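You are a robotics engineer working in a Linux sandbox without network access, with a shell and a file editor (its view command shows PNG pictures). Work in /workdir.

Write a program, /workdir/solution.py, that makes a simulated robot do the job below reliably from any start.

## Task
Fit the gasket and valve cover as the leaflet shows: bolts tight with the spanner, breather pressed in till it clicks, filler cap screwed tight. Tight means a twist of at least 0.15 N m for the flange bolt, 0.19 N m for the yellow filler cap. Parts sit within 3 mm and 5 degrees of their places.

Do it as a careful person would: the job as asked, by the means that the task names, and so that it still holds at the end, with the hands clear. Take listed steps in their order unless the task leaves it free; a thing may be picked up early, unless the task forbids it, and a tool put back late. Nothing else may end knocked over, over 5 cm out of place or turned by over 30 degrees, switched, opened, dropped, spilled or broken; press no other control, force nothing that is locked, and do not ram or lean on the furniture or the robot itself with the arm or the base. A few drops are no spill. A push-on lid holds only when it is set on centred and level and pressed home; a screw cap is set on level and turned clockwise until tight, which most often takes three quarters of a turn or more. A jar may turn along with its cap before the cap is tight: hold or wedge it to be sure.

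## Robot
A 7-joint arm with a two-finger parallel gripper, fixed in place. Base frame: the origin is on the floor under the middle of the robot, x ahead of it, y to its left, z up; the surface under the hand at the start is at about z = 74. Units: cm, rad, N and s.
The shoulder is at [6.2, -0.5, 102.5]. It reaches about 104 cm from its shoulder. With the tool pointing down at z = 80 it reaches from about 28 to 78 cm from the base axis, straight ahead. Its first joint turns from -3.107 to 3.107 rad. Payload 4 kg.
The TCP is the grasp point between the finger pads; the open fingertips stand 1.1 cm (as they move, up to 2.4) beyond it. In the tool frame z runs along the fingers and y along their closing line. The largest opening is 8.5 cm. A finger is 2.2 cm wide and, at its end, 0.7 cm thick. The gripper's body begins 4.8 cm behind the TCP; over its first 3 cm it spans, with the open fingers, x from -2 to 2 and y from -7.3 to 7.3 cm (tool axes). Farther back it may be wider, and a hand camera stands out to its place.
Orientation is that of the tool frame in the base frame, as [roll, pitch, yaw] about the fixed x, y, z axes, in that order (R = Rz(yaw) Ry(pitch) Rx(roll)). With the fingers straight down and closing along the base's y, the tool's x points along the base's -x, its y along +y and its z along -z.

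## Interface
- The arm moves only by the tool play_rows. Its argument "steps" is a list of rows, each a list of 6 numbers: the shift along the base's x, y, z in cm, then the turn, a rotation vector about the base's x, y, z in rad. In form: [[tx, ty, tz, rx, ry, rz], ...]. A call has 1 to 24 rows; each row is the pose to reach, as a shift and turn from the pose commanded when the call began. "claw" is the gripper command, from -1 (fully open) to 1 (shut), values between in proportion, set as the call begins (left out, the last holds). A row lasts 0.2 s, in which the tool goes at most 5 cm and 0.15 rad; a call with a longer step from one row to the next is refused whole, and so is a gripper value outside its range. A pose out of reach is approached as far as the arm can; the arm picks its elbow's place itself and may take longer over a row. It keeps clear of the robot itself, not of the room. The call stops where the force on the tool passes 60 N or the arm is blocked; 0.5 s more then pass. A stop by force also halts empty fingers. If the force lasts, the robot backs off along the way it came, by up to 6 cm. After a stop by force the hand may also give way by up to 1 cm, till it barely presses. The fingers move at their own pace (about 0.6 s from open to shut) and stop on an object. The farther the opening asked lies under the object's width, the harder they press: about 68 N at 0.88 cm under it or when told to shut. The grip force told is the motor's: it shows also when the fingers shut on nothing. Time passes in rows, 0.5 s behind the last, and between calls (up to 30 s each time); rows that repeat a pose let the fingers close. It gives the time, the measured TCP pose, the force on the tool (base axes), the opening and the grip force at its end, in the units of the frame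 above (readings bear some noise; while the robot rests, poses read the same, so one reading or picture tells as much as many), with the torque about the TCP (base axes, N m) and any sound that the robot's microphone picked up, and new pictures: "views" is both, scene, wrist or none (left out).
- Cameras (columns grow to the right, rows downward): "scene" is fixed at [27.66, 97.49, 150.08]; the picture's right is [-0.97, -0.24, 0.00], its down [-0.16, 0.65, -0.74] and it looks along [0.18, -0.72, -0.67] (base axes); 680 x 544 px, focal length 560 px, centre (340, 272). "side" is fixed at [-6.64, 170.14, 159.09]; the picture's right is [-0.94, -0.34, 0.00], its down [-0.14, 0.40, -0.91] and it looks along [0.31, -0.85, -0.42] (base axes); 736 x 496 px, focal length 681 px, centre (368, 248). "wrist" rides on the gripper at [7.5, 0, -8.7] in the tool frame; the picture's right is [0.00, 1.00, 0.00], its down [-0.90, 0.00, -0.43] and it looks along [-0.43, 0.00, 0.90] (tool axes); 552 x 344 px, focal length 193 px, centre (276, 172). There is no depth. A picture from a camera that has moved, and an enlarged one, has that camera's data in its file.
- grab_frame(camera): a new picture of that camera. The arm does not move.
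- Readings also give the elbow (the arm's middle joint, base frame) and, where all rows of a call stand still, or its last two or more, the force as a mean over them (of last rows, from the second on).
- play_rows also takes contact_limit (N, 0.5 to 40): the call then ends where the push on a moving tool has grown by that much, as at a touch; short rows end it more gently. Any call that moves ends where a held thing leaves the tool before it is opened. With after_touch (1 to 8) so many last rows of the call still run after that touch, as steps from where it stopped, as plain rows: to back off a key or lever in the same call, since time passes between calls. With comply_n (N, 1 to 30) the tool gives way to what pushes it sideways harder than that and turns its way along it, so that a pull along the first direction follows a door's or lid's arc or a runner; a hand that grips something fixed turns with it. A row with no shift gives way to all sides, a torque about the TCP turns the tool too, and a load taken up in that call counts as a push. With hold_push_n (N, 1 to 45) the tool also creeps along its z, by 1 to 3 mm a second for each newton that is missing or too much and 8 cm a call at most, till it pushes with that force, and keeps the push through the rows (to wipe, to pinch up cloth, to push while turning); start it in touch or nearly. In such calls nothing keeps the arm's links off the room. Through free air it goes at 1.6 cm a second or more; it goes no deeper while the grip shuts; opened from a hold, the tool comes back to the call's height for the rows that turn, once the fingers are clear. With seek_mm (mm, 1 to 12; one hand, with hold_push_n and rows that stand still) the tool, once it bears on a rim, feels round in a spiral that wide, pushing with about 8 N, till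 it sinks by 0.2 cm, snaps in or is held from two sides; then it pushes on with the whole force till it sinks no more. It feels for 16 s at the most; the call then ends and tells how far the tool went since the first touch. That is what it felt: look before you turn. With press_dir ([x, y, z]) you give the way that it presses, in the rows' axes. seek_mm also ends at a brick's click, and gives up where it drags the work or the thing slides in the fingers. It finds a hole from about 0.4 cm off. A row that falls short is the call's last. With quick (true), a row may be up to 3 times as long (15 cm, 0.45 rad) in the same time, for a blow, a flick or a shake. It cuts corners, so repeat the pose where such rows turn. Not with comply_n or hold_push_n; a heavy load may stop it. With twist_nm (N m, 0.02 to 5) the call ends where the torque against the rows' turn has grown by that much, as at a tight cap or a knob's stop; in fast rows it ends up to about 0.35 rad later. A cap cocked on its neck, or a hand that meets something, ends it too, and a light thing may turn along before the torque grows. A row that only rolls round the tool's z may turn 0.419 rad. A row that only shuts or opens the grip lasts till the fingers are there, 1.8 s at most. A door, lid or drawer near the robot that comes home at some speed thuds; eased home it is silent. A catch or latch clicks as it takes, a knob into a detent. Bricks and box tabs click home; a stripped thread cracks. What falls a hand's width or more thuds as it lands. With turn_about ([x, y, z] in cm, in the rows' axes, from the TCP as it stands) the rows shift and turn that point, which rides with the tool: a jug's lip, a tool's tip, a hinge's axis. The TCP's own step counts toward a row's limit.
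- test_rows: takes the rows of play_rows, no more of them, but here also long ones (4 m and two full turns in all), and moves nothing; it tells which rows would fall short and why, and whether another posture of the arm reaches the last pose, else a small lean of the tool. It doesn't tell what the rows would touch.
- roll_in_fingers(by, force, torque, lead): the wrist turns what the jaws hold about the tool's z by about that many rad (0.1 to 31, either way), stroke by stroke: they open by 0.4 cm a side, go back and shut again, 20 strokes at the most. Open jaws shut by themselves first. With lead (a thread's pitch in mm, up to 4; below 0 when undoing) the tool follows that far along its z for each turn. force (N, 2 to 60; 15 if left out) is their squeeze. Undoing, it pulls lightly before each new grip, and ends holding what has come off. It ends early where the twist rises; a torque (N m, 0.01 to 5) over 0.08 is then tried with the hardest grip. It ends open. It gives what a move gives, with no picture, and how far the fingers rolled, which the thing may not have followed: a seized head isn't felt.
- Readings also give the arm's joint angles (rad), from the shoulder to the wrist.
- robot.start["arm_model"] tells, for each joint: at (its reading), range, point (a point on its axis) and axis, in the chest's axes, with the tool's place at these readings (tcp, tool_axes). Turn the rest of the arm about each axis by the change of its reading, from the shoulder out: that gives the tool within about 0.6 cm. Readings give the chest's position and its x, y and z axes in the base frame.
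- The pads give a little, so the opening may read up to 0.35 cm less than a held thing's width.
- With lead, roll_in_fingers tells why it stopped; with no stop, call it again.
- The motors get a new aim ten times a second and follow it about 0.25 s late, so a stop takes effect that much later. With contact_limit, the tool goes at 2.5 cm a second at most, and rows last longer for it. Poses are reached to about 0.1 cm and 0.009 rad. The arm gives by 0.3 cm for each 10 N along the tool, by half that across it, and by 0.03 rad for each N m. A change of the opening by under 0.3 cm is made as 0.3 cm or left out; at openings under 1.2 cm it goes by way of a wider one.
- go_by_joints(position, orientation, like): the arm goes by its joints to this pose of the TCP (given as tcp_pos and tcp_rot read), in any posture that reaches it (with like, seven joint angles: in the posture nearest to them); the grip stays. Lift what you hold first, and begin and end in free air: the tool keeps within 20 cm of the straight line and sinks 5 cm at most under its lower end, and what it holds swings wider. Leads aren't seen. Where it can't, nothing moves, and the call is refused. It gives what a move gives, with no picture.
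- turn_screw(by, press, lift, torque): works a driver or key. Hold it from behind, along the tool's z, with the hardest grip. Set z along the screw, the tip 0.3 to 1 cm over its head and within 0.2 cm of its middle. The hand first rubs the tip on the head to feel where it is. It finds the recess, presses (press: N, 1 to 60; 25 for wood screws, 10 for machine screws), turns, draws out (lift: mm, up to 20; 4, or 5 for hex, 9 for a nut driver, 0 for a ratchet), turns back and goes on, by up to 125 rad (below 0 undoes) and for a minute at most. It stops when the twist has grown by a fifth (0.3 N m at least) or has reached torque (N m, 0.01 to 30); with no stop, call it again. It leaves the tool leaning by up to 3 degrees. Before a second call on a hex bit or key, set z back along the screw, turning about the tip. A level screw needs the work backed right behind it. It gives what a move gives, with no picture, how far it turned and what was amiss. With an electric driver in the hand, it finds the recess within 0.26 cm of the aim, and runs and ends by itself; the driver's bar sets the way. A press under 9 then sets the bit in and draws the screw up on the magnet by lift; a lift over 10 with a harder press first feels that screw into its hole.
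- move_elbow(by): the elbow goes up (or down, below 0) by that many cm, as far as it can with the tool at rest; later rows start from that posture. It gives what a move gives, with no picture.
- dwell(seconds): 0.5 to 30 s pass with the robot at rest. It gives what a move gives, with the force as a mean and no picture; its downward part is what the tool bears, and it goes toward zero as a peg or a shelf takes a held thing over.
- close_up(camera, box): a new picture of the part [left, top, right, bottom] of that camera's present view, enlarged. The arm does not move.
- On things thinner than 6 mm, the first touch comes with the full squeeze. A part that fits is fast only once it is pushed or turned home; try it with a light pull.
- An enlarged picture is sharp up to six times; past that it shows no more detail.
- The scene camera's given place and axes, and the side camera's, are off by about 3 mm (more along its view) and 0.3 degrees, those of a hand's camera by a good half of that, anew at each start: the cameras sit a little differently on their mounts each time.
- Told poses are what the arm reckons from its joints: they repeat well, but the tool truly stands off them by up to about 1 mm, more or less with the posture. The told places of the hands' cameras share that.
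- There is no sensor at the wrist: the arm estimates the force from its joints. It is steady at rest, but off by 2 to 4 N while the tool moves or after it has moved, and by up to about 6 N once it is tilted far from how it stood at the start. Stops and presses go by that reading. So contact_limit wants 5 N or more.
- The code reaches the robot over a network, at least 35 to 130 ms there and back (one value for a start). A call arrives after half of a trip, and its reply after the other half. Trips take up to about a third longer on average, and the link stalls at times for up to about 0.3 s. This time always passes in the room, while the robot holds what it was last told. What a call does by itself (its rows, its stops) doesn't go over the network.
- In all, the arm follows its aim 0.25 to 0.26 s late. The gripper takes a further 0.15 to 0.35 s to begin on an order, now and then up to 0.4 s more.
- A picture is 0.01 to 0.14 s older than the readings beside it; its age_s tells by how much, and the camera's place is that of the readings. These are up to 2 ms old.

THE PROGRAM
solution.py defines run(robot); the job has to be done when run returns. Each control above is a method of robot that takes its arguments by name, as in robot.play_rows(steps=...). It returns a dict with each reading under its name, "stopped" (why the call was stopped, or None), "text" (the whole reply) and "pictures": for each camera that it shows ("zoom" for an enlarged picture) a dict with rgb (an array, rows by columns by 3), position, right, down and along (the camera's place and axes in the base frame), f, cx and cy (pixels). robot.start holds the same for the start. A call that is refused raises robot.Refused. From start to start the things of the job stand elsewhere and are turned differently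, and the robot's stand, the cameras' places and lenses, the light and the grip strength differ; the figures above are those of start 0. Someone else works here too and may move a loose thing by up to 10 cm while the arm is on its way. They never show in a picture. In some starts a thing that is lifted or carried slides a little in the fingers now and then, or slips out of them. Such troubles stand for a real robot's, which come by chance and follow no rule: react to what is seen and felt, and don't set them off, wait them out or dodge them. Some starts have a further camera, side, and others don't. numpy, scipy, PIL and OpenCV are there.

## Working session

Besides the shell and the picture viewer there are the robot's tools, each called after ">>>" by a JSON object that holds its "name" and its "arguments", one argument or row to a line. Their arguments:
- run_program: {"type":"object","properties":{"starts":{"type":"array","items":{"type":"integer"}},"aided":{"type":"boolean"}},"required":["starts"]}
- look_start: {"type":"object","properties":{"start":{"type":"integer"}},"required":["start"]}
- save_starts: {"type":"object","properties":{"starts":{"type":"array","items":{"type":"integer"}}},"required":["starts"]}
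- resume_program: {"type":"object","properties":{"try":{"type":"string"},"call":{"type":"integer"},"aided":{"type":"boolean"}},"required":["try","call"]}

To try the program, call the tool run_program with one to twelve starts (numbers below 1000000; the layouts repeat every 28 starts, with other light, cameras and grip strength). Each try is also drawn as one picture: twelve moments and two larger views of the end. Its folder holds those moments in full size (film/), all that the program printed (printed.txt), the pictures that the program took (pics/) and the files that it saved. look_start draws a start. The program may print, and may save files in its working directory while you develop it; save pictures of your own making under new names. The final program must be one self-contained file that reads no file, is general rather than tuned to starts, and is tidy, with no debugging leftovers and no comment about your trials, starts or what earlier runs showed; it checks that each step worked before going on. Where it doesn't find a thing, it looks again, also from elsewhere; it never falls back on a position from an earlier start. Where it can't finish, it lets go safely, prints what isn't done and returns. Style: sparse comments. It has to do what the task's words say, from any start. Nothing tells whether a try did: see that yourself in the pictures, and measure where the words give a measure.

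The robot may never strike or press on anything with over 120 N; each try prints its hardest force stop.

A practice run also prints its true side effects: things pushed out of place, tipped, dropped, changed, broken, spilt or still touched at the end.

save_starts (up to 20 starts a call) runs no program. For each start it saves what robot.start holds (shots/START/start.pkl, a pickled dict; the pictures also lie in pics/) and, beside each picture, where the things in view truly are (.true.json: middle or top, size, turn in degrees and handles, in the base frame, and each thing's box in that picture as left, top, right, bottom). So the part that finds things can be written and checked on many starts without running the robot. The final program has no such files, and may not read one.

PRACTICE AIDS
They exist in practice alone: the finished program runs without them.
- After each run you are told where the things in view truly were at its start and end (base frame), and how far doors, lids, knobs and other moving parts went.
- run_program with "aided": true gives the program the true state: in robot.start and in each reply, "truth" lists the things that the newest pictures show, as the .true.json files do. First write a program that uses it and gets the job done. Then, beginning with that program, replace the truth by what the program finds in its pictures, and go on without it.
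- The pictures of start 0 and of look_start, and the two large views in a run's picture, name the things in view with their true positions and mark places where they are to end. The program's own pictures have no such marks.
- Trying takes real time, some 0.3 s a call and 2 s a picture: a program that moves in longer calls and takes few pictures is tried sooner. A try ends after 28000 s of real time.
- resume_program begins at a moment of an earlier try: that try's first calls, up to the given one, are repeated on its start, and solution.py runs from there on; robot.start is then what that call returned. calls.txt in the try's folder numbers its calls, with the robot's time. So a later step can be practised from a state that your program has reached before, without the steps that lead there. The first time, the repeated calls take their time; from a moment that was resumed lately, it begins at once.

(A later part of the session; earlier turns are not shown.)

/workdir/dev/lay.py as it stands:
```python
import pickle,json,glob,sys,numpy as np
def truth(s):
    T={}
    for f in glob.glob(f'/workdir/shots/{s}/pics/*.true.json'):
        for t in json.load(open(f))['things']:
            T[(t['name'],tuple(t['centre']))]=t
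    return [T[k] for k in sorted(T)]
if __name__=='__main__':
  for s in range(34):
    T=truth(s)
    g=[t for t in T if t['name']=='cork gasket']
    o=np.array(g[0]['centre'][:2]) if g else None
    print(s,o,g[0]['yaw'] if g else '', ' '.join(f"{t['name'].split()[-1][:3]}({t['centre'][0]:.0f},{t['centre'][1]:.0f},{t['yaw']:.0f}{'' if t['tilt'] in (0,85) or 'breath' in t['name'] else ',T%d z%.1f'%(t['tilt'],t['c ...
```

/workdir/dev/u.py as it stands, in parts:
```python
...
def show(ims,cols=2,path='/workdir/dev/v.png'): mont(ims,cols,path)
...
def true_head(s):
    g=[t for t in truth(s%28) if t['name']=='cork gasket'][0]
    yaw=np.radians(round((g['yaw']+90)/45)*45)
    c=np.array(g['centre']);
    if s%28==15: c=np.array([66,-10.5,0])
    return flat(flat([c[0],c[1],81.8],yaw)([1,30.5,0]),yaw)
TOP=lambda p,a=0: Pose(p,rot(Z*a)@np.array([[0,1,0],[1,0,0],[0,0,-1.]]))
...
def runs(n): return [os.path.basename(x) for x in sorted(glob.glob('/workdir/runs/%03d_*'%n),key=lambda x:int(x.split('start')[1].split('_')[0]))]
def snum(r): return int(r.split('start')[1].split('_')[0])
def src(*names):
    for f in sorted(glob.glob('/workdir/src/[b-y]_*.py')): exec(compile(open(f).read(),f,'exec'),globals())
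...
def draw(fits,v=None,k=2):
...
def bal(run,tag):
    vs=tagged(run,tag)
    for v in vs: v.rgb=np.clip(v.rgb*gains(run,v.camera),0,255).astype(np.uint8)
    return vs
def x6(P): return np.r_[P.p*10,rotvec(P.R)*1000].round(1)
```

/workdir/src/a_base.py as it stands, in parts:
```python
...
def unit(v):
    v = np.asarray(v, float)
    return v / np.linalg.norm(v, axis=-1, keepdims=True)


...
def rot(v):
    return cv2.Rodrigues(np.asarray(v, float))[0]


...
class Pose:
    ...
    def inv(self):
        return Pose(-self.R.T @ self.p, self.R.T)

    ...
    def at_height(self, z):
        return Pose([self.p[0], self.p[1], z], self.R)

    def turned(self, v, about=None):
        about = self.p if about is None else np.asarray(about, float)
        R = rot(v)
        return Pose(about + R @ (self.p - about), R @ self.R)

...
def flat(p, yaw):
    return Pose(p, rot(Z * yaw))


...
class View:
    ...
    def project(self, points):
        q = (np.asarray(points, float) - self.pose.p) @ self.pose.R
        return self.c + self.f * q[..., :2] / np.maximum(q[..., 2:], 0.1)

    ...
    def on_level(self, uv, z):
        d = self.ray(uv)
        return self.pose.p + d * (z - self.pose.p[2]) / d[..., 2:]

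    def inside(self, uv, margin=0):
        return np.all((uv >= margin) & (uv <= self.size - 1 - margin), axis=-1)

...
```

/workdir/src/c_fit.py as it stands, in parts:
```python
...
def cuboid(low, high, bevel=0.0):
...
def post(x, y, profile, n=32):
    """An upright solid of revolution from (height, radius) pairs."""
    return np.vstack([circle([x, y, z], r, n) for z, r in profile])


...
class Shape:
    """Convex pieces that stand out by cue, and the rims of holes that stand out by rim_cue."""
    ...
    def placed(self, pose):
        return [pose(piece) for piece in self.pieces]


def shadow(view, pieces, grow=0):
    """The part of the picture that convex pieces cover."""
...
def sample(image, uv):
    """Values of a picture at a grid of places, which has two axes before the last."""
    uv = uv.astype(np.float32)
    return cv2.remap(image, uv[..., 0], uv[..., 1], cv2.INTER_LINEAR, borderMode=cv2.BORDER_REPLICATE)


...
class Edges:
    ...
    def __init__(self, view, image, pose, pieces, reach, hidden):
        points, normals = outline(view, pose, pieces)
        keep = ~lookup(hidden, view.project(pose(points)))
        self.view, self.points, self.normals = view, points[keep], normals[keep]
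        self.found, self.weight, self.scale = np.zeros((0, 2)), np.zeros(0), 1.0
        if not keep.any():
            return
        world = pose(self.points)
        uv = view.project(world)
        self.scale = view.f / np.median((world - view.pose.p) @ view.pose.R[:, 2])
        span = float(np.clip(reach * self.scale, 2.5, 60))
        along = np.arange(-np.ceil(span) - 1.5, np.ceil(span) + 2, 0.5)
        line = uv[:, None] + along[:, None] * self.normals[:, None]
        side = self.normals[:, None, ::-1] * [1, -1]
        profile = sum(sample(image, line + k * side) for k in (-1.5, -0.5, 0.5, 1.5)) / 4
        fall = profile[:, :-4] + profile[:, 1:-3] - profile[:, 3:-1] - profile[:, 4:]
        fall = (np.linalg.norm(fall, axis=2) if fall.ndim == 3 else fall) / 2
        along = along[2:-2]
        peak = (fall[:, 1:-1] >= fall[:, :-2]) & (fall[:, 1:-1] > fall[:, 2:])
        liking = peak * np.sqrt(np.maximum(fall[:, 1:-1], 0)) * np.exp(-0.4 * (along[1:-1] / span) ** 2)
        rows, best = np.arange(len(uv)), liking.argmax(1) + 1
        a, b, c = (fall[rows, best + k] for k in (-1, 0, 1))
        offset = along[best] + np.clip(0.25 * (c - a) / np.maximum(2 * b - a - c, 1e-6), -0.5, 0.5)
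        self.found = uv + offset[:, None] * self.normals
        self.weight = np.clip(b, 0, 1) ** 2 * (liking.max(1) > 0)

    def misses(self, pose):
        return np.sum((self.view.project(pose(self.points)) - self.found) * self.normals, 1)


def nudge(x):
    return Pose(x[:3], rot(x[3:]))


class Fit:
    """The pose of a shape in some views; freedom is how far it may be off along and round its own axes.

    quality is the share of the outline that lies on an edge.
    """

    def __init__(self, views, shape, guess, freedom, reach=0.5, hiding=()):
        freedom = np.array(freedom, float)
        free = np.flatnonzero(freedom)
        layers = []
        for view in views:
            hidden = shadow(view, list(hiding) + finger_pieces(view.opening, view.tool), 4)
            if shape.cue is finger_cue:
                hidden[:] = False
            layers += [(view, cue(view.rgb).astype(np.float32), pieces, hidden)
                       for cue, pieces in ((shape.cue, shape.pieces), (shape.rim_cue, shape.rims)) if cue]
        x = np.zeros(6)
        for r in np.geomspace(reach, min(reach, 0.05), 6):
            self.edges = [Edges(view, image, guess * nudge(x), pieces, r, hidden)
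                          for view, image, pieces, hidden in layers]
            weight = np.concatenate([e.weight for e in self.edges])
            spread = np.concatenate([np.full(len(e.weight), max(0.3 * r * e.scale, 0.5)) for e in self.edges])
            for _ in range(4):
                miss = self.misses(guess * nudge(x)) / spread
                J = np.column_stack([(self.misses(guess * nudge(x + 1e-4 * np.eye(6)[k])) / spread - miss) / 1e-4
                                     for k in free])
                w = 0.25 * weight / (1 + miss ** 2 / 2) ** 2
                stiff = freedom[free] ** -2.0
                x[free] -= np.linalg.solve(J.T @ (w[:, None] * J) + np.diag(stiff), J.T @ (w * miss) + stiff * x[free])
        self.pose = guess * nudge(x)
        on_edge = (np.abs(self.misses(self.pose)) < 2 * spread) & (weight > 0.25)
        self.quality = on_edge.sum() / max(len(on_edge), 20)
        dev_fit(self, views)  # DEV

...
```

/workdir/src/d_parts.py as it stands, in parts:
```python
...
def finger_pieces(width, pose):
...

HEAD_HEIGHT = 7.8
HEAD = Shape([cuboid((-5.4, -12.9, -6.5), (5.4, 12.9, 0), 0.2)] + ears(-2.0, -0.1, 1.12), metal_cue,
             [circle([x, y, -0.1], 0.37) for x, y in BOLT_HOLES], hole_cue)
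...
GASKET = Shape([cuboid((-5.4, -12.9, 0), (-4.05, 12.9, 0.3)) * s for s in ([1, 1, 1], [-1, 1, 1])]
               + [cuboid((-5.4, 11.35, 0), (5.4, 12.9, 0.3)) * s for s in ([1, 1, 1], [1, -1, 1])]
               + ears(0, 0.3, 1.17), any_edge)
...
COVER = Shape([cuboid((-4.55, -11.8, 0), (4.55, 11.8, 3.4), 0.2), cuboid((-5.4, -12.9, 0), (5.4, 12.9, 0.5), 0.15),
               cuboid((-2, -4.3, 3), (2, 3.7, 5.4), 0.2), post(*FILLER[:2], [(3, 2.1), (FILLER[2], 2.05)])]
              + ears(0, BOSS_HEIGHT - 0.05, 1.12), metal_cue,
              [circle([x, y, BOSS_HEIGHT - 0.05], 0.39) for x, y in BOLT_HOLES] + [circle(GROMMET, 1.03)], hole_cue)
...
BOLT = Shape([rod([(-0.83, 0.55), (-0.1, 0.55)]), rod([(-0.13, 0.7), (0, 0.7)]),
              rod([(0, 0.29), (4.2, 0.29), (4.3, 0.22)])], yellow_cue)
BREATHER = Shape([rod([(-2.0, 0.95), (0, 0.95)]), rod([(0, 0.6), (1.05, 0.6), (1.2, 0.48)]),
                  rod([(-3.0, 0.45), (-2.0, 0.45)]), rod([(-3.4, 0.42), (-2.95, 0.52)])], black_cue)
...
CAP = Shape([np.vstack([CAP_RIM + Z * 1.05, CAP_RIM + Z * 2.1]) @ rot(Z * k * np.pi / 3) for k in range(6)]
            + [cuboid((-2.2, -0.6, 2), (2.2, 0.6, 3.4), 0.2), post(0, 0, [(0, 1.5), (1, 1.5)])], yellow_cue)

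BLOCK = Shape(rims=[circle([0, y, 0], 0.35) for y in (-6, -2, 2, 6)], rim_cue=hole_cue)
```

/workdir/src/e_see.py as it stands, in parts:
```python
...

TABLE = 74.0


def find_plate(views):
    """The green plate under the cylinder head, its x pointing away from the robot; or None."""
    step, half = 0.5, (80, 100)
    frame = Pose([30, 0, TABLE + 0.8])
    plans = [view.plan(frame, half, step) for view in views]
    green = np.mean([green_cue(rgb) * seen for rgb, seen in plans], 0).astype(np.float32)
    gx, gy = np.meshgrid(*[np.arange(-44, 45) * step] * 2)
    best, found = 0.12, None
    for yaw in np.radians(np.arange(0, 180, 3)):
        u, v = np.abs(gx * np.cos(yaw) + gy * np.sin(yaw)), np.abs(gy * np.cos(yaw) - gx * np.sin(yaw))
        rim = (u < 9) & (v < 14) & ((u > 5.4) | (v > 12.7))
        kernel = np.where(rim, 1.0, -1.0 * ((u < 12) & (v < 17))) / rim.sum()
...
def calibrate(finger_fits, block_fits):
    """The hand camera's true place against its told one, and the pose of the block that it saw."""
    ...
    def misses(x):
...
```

View /workdir/dev/v.png

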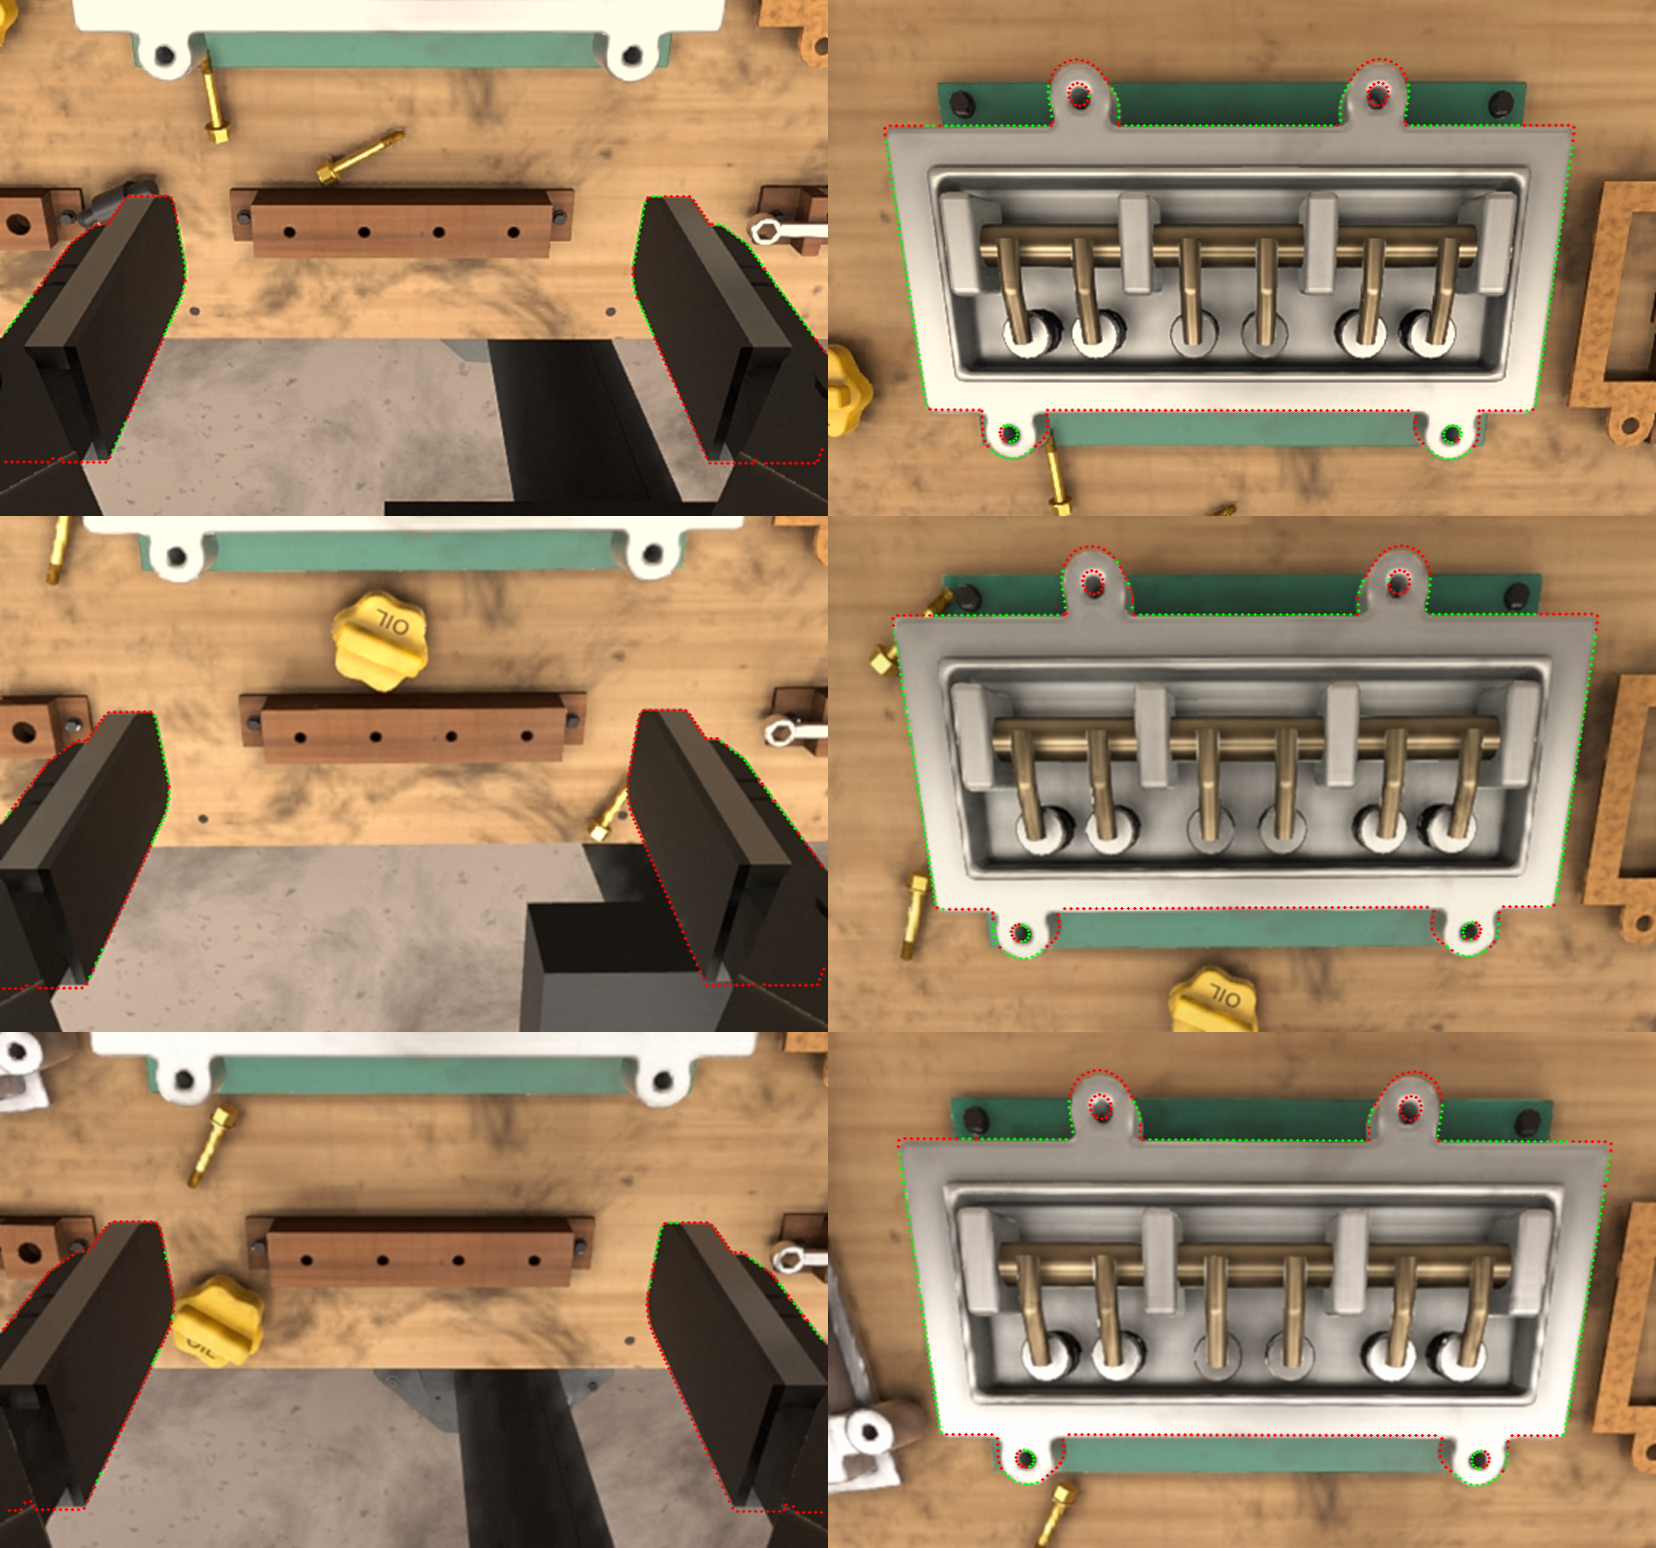

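```bash
cd /workdir && python3 - <<'E'
s=open('src/c_fit.py').read()
a=s.index("        span = float(np.clip(reach");b=s.index("    def misses(self, pose):\n        return np.sum(")
s=s[:a]+'''        span = float(np.clip(reach * self.scale, 2.5, 60))
        side = self.normals[:, None, ::-1] * [1, -1]

        def across(picture, middle, along):
            line = middle[:, None] + along[:, None] * self.normals[:, None]
            return sum(sample(picture, line + k * side).astype(np.float32) for k in (-1.5, -0.5, 0.5, 1.5)) / 4

        along = np.arange(-np.ceil(span) - 3, np.ceil(span) + 3.1, 0.5)
        profile = across(image, uv, along)
        fall, drop = (profile[:, 6 - k:len(along) - 6 - k] - profile[:, 6 + k:len(along) - 6 + k] for k in (2, 5))
        if profile.ndim == 3:
            fall, drop = np.linalg.norm(fall, axis=2), np.linalg.norm(drop, axis=2)
        along, fall = along[7:-7], fall + 0.5 * drop
        peak = (fall[:, 1:-1] >= fall[:, :-2]) & (fall[:, 1:-1] > fall[:, 2:])
        liking = peak * np.sqrt(np.maximum(fall[:, 1:-1], 0)) * np.exp(-0.4 * (along / span) ** 2)
        rows, best = np.arange(len(uv)), liking.argmax(1)
        self.found = uv + along[best, None] * self.normals
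        self.weight = np.clip(drop[rows, best + 1], 0, 1) ** 2 * (liking.max(1) > 0)

        # The edge lies where half of the outer colour is mixed in, whatever the shading inside.
        colours = across(view.rgb, self.found, np.arange(-3.25, 3.3, 0.5))
        inner, outer = colours[:, :2].mean(1), colours[:, -2:].mean(1)
        tone = unit(inner + 3)
        axis = outer - inner - 0.95 * tone * np.sum((outer - inner) * tone, 1, keepdims=True)
        mix = np.einsum("nkc,nc->nk", colours - inner[:, None], axis)
        mix /= np.sum((outer - inner) * axis, 1, keepdims=True) + 1e-3
        self.found += np.clip(3.5 - 0.5 * np.clip(mix, 0, 1).sum(1, keepdims=True), -1.5, 1.5) * self.normals

'''+s[b:]
s=s.replace("(weight > 0.25)","(weight > 0.2)").replace("< 2 * spread)","< 2.5 * spread)")
s+='''

def spot(view, shape, rest, cue, area, hiding=(), count=1):
    """Likely poses of a shape that lies as rest says, anywhere in area (frame, half sizes), best first."""
    frame, half = area
    pieces = shape.placed(rest)
    low, high = np.vstack(pieces).min(0), np.vstack(pieces).max(0)
    middle, size = (low + high) / 2, np.linalg.norm((high - low)[:2])
    step = 0.25 if size > 20 else 0.1
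    frame = frame.at_height(middle[2] + 0.2 * (high[2] - low[2]))
    xs, ys = (np.arange(-round(h / step), round(h / step) + 1) * step for h in half)
    uv = view.project(frame(np.stack(np.meshgrid(xs, ys, [0]), -1)[:, :, 0]))
    image = cue(view.rgb) * ~shadow(view, list(hiding) + finger_pieces(view.opening, view.tool), 2)
    plan = sample(image.astype(np.float32), uv) * view.inside(uv)
    n = int(size / 2 / step) + 7
    angles = np.arange(0, 2 * np.pi, min(0.17, 4 * step / size))
    best, turn = np.full(plan.shape, -1.0), np.zeros(plan.shape)
    for angle in angles:
        body = np.zeros((2 * n + 1,) * 2, np.uint8)
        for piece in pieces:
            xy = ((piece - middle) @ rot(Z * angle).T)[:, :2] / step + n
            cv2.fillConvexPoly(body, cv2.convexHull(np.round(xy * 16).astype(np.int32)), 1, shift=4)
        ring = cv2.dilate(body, cv2.getStructuringElement(cv2.MORPH_ELLIPSE, (11, 11))) - body
        score = cv2.filter2D(plan, -1, body / body.sum() - ring / ring.sum(), borderType=cv2.BORDER_CONSTANT)
        turn[score > best], best = angle, np.maximum(best, score)
    found = []
    for _ in range(count):
        _, score, _, (col, row) = cv2.minMaxLoc(best)
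        pose = frame * flat([xs[col], ys[row], middle[2] - frame.p[2]], turn[row, col]) * Pose(-middle) * rest
        found.append((score, pose))
        xy = ((np.vstack(pieces) - middle) @ rot(Z * turn[row, col]).T)[:, :2] / step + (col, row)
        cv2.fillConvexPoly(best, cv2.convexHull(np.round(xy).astype(np.int32)), -1)
    return found
'''
open('src/c_fit.py','w').write(s)
s=open('src/d_parts.py').read()
s=s.replace("HEAD_HEIGHT = 7.8","HEAD_HEIGHT = 8.0")
s=s.replace("BLOCK = Shape(",'''
def slab(corners, thickness):
    return np.array([(x, y, z) for x, y in corners for z in (-thickness / 2, thickness / 2)])


# The spanner's x runs from the middle of its ring along the shaft.
SPANNER = Shape([post(0, 0, [(-0.33, 0.8), (0.33, 0.8)]),
                 slab([(0.7, -0.35), (0.7, 0.35), (13.9, 0.5), (13.9, -0.5)], 0.35),
                 slab([(13.64, 0.1), (13.88, -0.9), (14.79, -1.19), (14.45, 0.07), (14.25, 0.82)], 0.5),
                 slab([(14.54, -0.38), (14.79, -1.19), (14.91, -0.66)], 0.5),
                 slab([(14.79, -1.19), (15.4, -1.1), (15.99, -0.62), (16.04, -0.38), (14.91, -0.66)], 0.5),
                 slab([(14.25, 0.82), (14.45, 0.07), (14.68, 0.42)], 0.5),
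                 slab([(14.25, 0.82), (14.95, 1.03), (15.69, 0.86), (15.75, 0.7), (14.68, 0.42)], 0.5)], grey_cue)

LEAFLET = Shape([np.array([(x, y, z) for x, z in ((-9.65, 0), (2.7, 26.5)) for y in (-21, 21)])], any_edge)

BLOCK = Shape(''')
s+='''

TABLE = 74.0
FLAT_FREEDOM = (1.0, 1.0, 0.05, 0.004, 0.004, 0.2)
# For each loose thing: its shape, how it lies, what makes it stand out and how freely it may lie.
LOOSE = {
    "cover": (COVER, Pose(Z * TABLE), metal_cue, FLAT_FREEDOM),
    "gasket": (GASKET, Pose(Z * (TABLE + 1.4)), cork_cue, (1.0, 1.0, 0.3, 0.02, 0.02, 0.2)),
    "cap": (CAP, Pose(Z * TABLE), yellow_cue, FLAT_FREEDOM),
    "spanner": (SPANNER, Pose(Z * (TABLE + 1.8)), grey_cue, (1.0, 1.0, 0.2, 0.004, 0.01, 0.2)),
    "breather": (BREATHER, Pose(Z * (TABLE + 0.95)), black_cue, (1.0, 1.0, 0.05, 0, 0.01, 0.3)),
    "bolt": (BOLT, Pose(Z * (TABLE + 0.7), rot(Y * 0.09)), yellow_cue, (1.0, 1.0, 0.05, 0, 0.02, 0.3)),
}
'''
open('src/d_parts.py','w').write(s)
s=open('src/e_see.py').read()
s=s.replace("TABLE = 74.0\n\n\n","")
s+='''

def find(view, kind, area, hiding=(), count=1):
    """The fits of the things of one kind that a view shows."""
    shape, rest, cue, freedom = LOOSE[kind]
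    middle = (shape.points.min(0) + shape.points.max(0)) / 2
    reach = 1.5 if kind == "cover" else 0.5
    turns = np.arange(3) * np.pi / 3 if kind == "cap" else (0, np.pi)
    fits = []
    for score, pose in spot(view, shape, rest, cue, area, hiding, count + 1):
        if score < 0.3:
            break
        fit = max((Fit([view], shape, pose.turned(Z * a, pose(middle)), freedom, reach, hiding) for a in turns),
                  key=lambda f: f.quality)
        fit.score = score
        if fit.quality > 0.45 and all(np.linalg.norm(fit.pose(middle) - f.pose(middle)) > 0.6 for f in fits):
            fits.append(fit)
    return sorted(fits, key=lambda f: -f.quality * f.score)[:count]
'''
open('src/e_see.py','w').write(s)
E
sed -i 's/flat(\[c\[0\],c\[1\],81.8\]/flat([c[0],c[1],82.0]/' dev/u.py
cat > dev/det.py <<'E'
exec(open('/workdir/dev/u.py').read());src()
import time
ims=[]
for r in runs(6):
    H=true_head(snum(r));t=time.time()
    v=bal(r,'fingers')[0]
    F=Fit([v],Shape(finger_pieces(v.opening,Pose())[0:2]+finger_pieces(v.opening,Pose())[4:6],finger_cue),v.tool,[.3]*3+[.005]*3,.4)
    bf=[Fit([b],BLOCK,H*Pose([-17.5,0,-5.7]),[1,1,.3,0,0,.05],.6) for b in bal(r,'block')]
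    c,K=calibrate([F],bf)
    print(r,'fing',round(F.quality,2),'corr',x6(c),'block',x6(H.inv()*K))
    h=bal(r,'head')[0];h.pose=h.told*c
    f=Fit([h],HEAD,H,[1,1,.3,0,0,.05],1);print('   head',x6(H.inv()*f.pose),round(f.quality,2))
    hide=[H(cuboid((-7.6,-13,-7),(7.6,13,1)))]
    for tag in ('cover','gasket','cap','spanner','valve','bolt'):
        kind='breather' if tag=='valve' else tag
        for v in bal(r,tag):
            v.pose=v.told*c
            ctr=v.on_level(v.size/2,75)
            t=time.time();fs=find(v,kind,(Pose(ctr),(20,20) if tag in('cover','gasket','spanner') else (4,4)),hide);t=time.time()-t
            sh=LOOSE[kind][0];m=(sh.points.min(0)+sh.points.max(0))/2
            for f in fs:
                p=f.pose(m);e=min([p-x['centre'] for x in v.truth if tag in x['name']]+[np.ones(3)*9],key=np.linalg.norm)
                print('   ',tag,'%.2f %.2f'%(f.score,f.quality),np.round(e*10,1),'%.1f'%np.degrees(f.pose.yaw),'%.1fs'%t,end=';')
                if r==sys.argv[1]: ims.append(draw(f,k=1.2))
            if not fs: print('   ',tag,'NONE',end=';')
    print()
show(ims,3)
E
python3 dev/det.py 006_start9
```

```text
006_start1 fing 0.77 corr [ 0.9 -0.9 -1.8 -1.5 -1.5 -2.4] block [-174.6    0.3  -57.4    0.     0.    -1.5]
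   head [ 0.4  0.4  0.6  0.   0.  -1.4] 0.83
    cover 0.74 0.83 [ 0.8  0.3 -0.8] -157.7 0.6s;    gasket 0.83 0.87 [0.4 0.2 2.1] -0.1 0.6s;    cap 0.94 1.00 [ 0.7 -0.1  1.5] -155.4 0.2s;    spanner 0.82 0.91 [-0.6 -0.3 -4.1] -90.0 1.9s;    valve 0.71 0.57 [0.9 0.7 0.7] -65.0 0.1s;    bolt 0.71 0.86 [0.1 0.6 0.1] 125.2 0.1s;    bolt 0.73 0.75 [-0.1  0.  -3.7] 2.2 0.1s;    bolt 0.75 0.85 [0.5 0.7 0.2] -62.3 0.1s;    bolt 0.69 0.81 [0.2 0.2 0.2] -167.3 0.1s;
006_start6 fing 0.71 corr [ 1.7  0.2  1.8 -0.3  5.1  3.4] block [-174.6   -0.8  -57.6    0.     0.     4.4]
   head [ 1.4 -1.   1.   0.   0.   1.9] 0.7
    cover 0.74 0.76 [ 2.9 -1.3 -0.3] 179.0 0.6s;    gasket 0.88 0.85 [ 0.4 -1.2  2.1] 0.2 0.6s;    cap 0.95 0.99 [ 0.3 -1.1  1.7] 64.4 0.2s;    spanner 0.80 0.60 [-2.2 -1.6 -3.8] -90.2 2.0s;    valve 0.76 0.59 [ 0.9 -0.2  0.6] 104.1 0.1s;    bolt 0.76 0.87 [ 0.3 -1.3  0.3] 158.8 0.1s;    bolt 0.76 0.83 [ 1.  -0.9 -3.8] -53.7 0.1s;    bolt 0.78 0.80 [-0.3 -0.9  0.1] -31.3 0.1s;    bolt 0.78 0.87 [-0.1 -0.6  0.3] -2.0 0.1s;
006_start9 fing 0.81 corr [ 0.9  0.4  6.5 -1.4  0.9 -2. ] block [-175.8   -0.5  -58.6    0.    -0.    -0.2]
   head [-0.1 -0.3 -0.2  0.   0.  -0.3] 0.65
    cover 0.71 0.75 [-0.8  0.5 -1.2] 97.8 0.6s;    gasket 0.86 0.90 [-1.  -0.1  0.4] -0.0 0.5s;    cap 0.93 1.00 [-0.3 -0.2  0.6] 175.0 0.2s;    spanner 0.83 0.83 [-1.7 -0.  -2.2] -89.9 1.6s;    valve 0.73 0.59 [ 0.1 -0.3  0.2] 102.2 0.1s;    bolt 0.74 0.83 [-0.3 -0.4 -0.2] -34.4 0.1s;    bolt 0.75 0.74 [-0.7 -0.5 -1.6] -36.5 0.1s;    bolt 0.67 0.69 [-1.3 -0.6  1.3] -146.3 0.1s;    bolt 0.73 0.81 [ 0.3 -1.8 -0.1] 150.2 0.1s;
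006_start16 fing 0.87 corr [-0.7  0.1  3.8  1.8  1.1  1.3] block [-174.6   -0.3  -57.4    0.     0.    -2.1]
   head [ 1.5 -0.6  1.3  0.   0.  -2.4] 0.73
    cover 0.74 0.67 [ 1.3 -0.5 -0.8] 2.2 0.5s;    gasket 0.81 0.86 [-0.1 -1.3  1.9] -0.2 0.5s;    cap 0.94 1.00 [1.  0.5 1.4] -162.5 0.2s;    spanner 0.82 0.77 [-0.9 -1.7 -3.7] -89.9 1.9s;    valve 0.79 0.63 [ 1.1 -0.4  0.8] -135.2 0.1s;    bolt 0.79 0.92 [0.6 0.  0.2] -57.2 0.1s;    bolt 0.78 0.98 [1.1 0.6 0.2] -22.8 0.1s;    bolt 0.73 0.83 [ 1.3 -0.4  0.1] -173.5 0.1s;    bolt 0.76 0.85 [ 0.7 -0.5  0.2] 86.6 0.1s;
006_start18 fing 0.82 corr [ 2.4  1.1  3.5  2.   1.  -0.2] block [-175.5   -0.7  -57.8   -0.     0.    -0.5]
   head [ 0.1 -0.8 -0.2  0.   0.  -0.5] 0.75
    cover 0.73 0.66 [-1.4 -0.6 -0.8] -41.0 0.5s;    gasket 0.81 0.86 [-1.2  0.   1.3] -45.0 0.5s;    cap 0.94 1.00 [-1.3 -0.1  0.9] 145.2 0.2s;    spanner 0.82 0.88 [-1.7  0.9 -4.7] -134.9 1.8s;    valve 0.80 0.66 [-1.1 -0.3  0.6] 113.3 0.1s;    bolt 0.75 0.82 [-1.6  0.5 -0. ] -147.2 0.1s;    bolt 0.67 0.95 [-1.3 -0.   0. ] -66.0 0.1s;    bolt 0.67 0.85 [-1.   1.1 -0. ] -178.4 0.1s;    bolt 0.70 0.89 [-1.3  0.5 -0. ] 139.2 0.1s;
006_start21 fing 0.82 corr [ 1.6  0.5 -1.4 -1.   1.4  0.5] block [-175.6   -0.2  -57.9    0.     0.    -0.7]
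   head [ 0.   0.1 -0.3  0.   0.  -0.9] 0.71
    cover 0.74 0.65 [-0.8  0.2 -0.6] 53.4 0.5s;    gasket 0.85 0.87 [-0.3 -0.3  1.3] 45.0 0.5s;    cap 0.94 1.00 [-0.   0.2  0.8] -29.0 0.2s;    spanner 0.82 0.78 [-0.9 -0.3 -4.4] -44.8 1.6s;    valve 0.75 0.58 [ 0.  -0.2  0.4] 112.5 0.1s;    bolt 0.72 0.94 [-0.2  0.1  0. ] 78.5 0.1s;    bolt 0.78 0.83 [-0.5  0.1  0. ] 155.0 0.1s;    bolt 0.72 0.87 [-0.1  0.4  0. ] 65.1 0.1s;    bolt 0.73 0.86 [-0.5  0.  -0. ] 10.3 0.1s;
```

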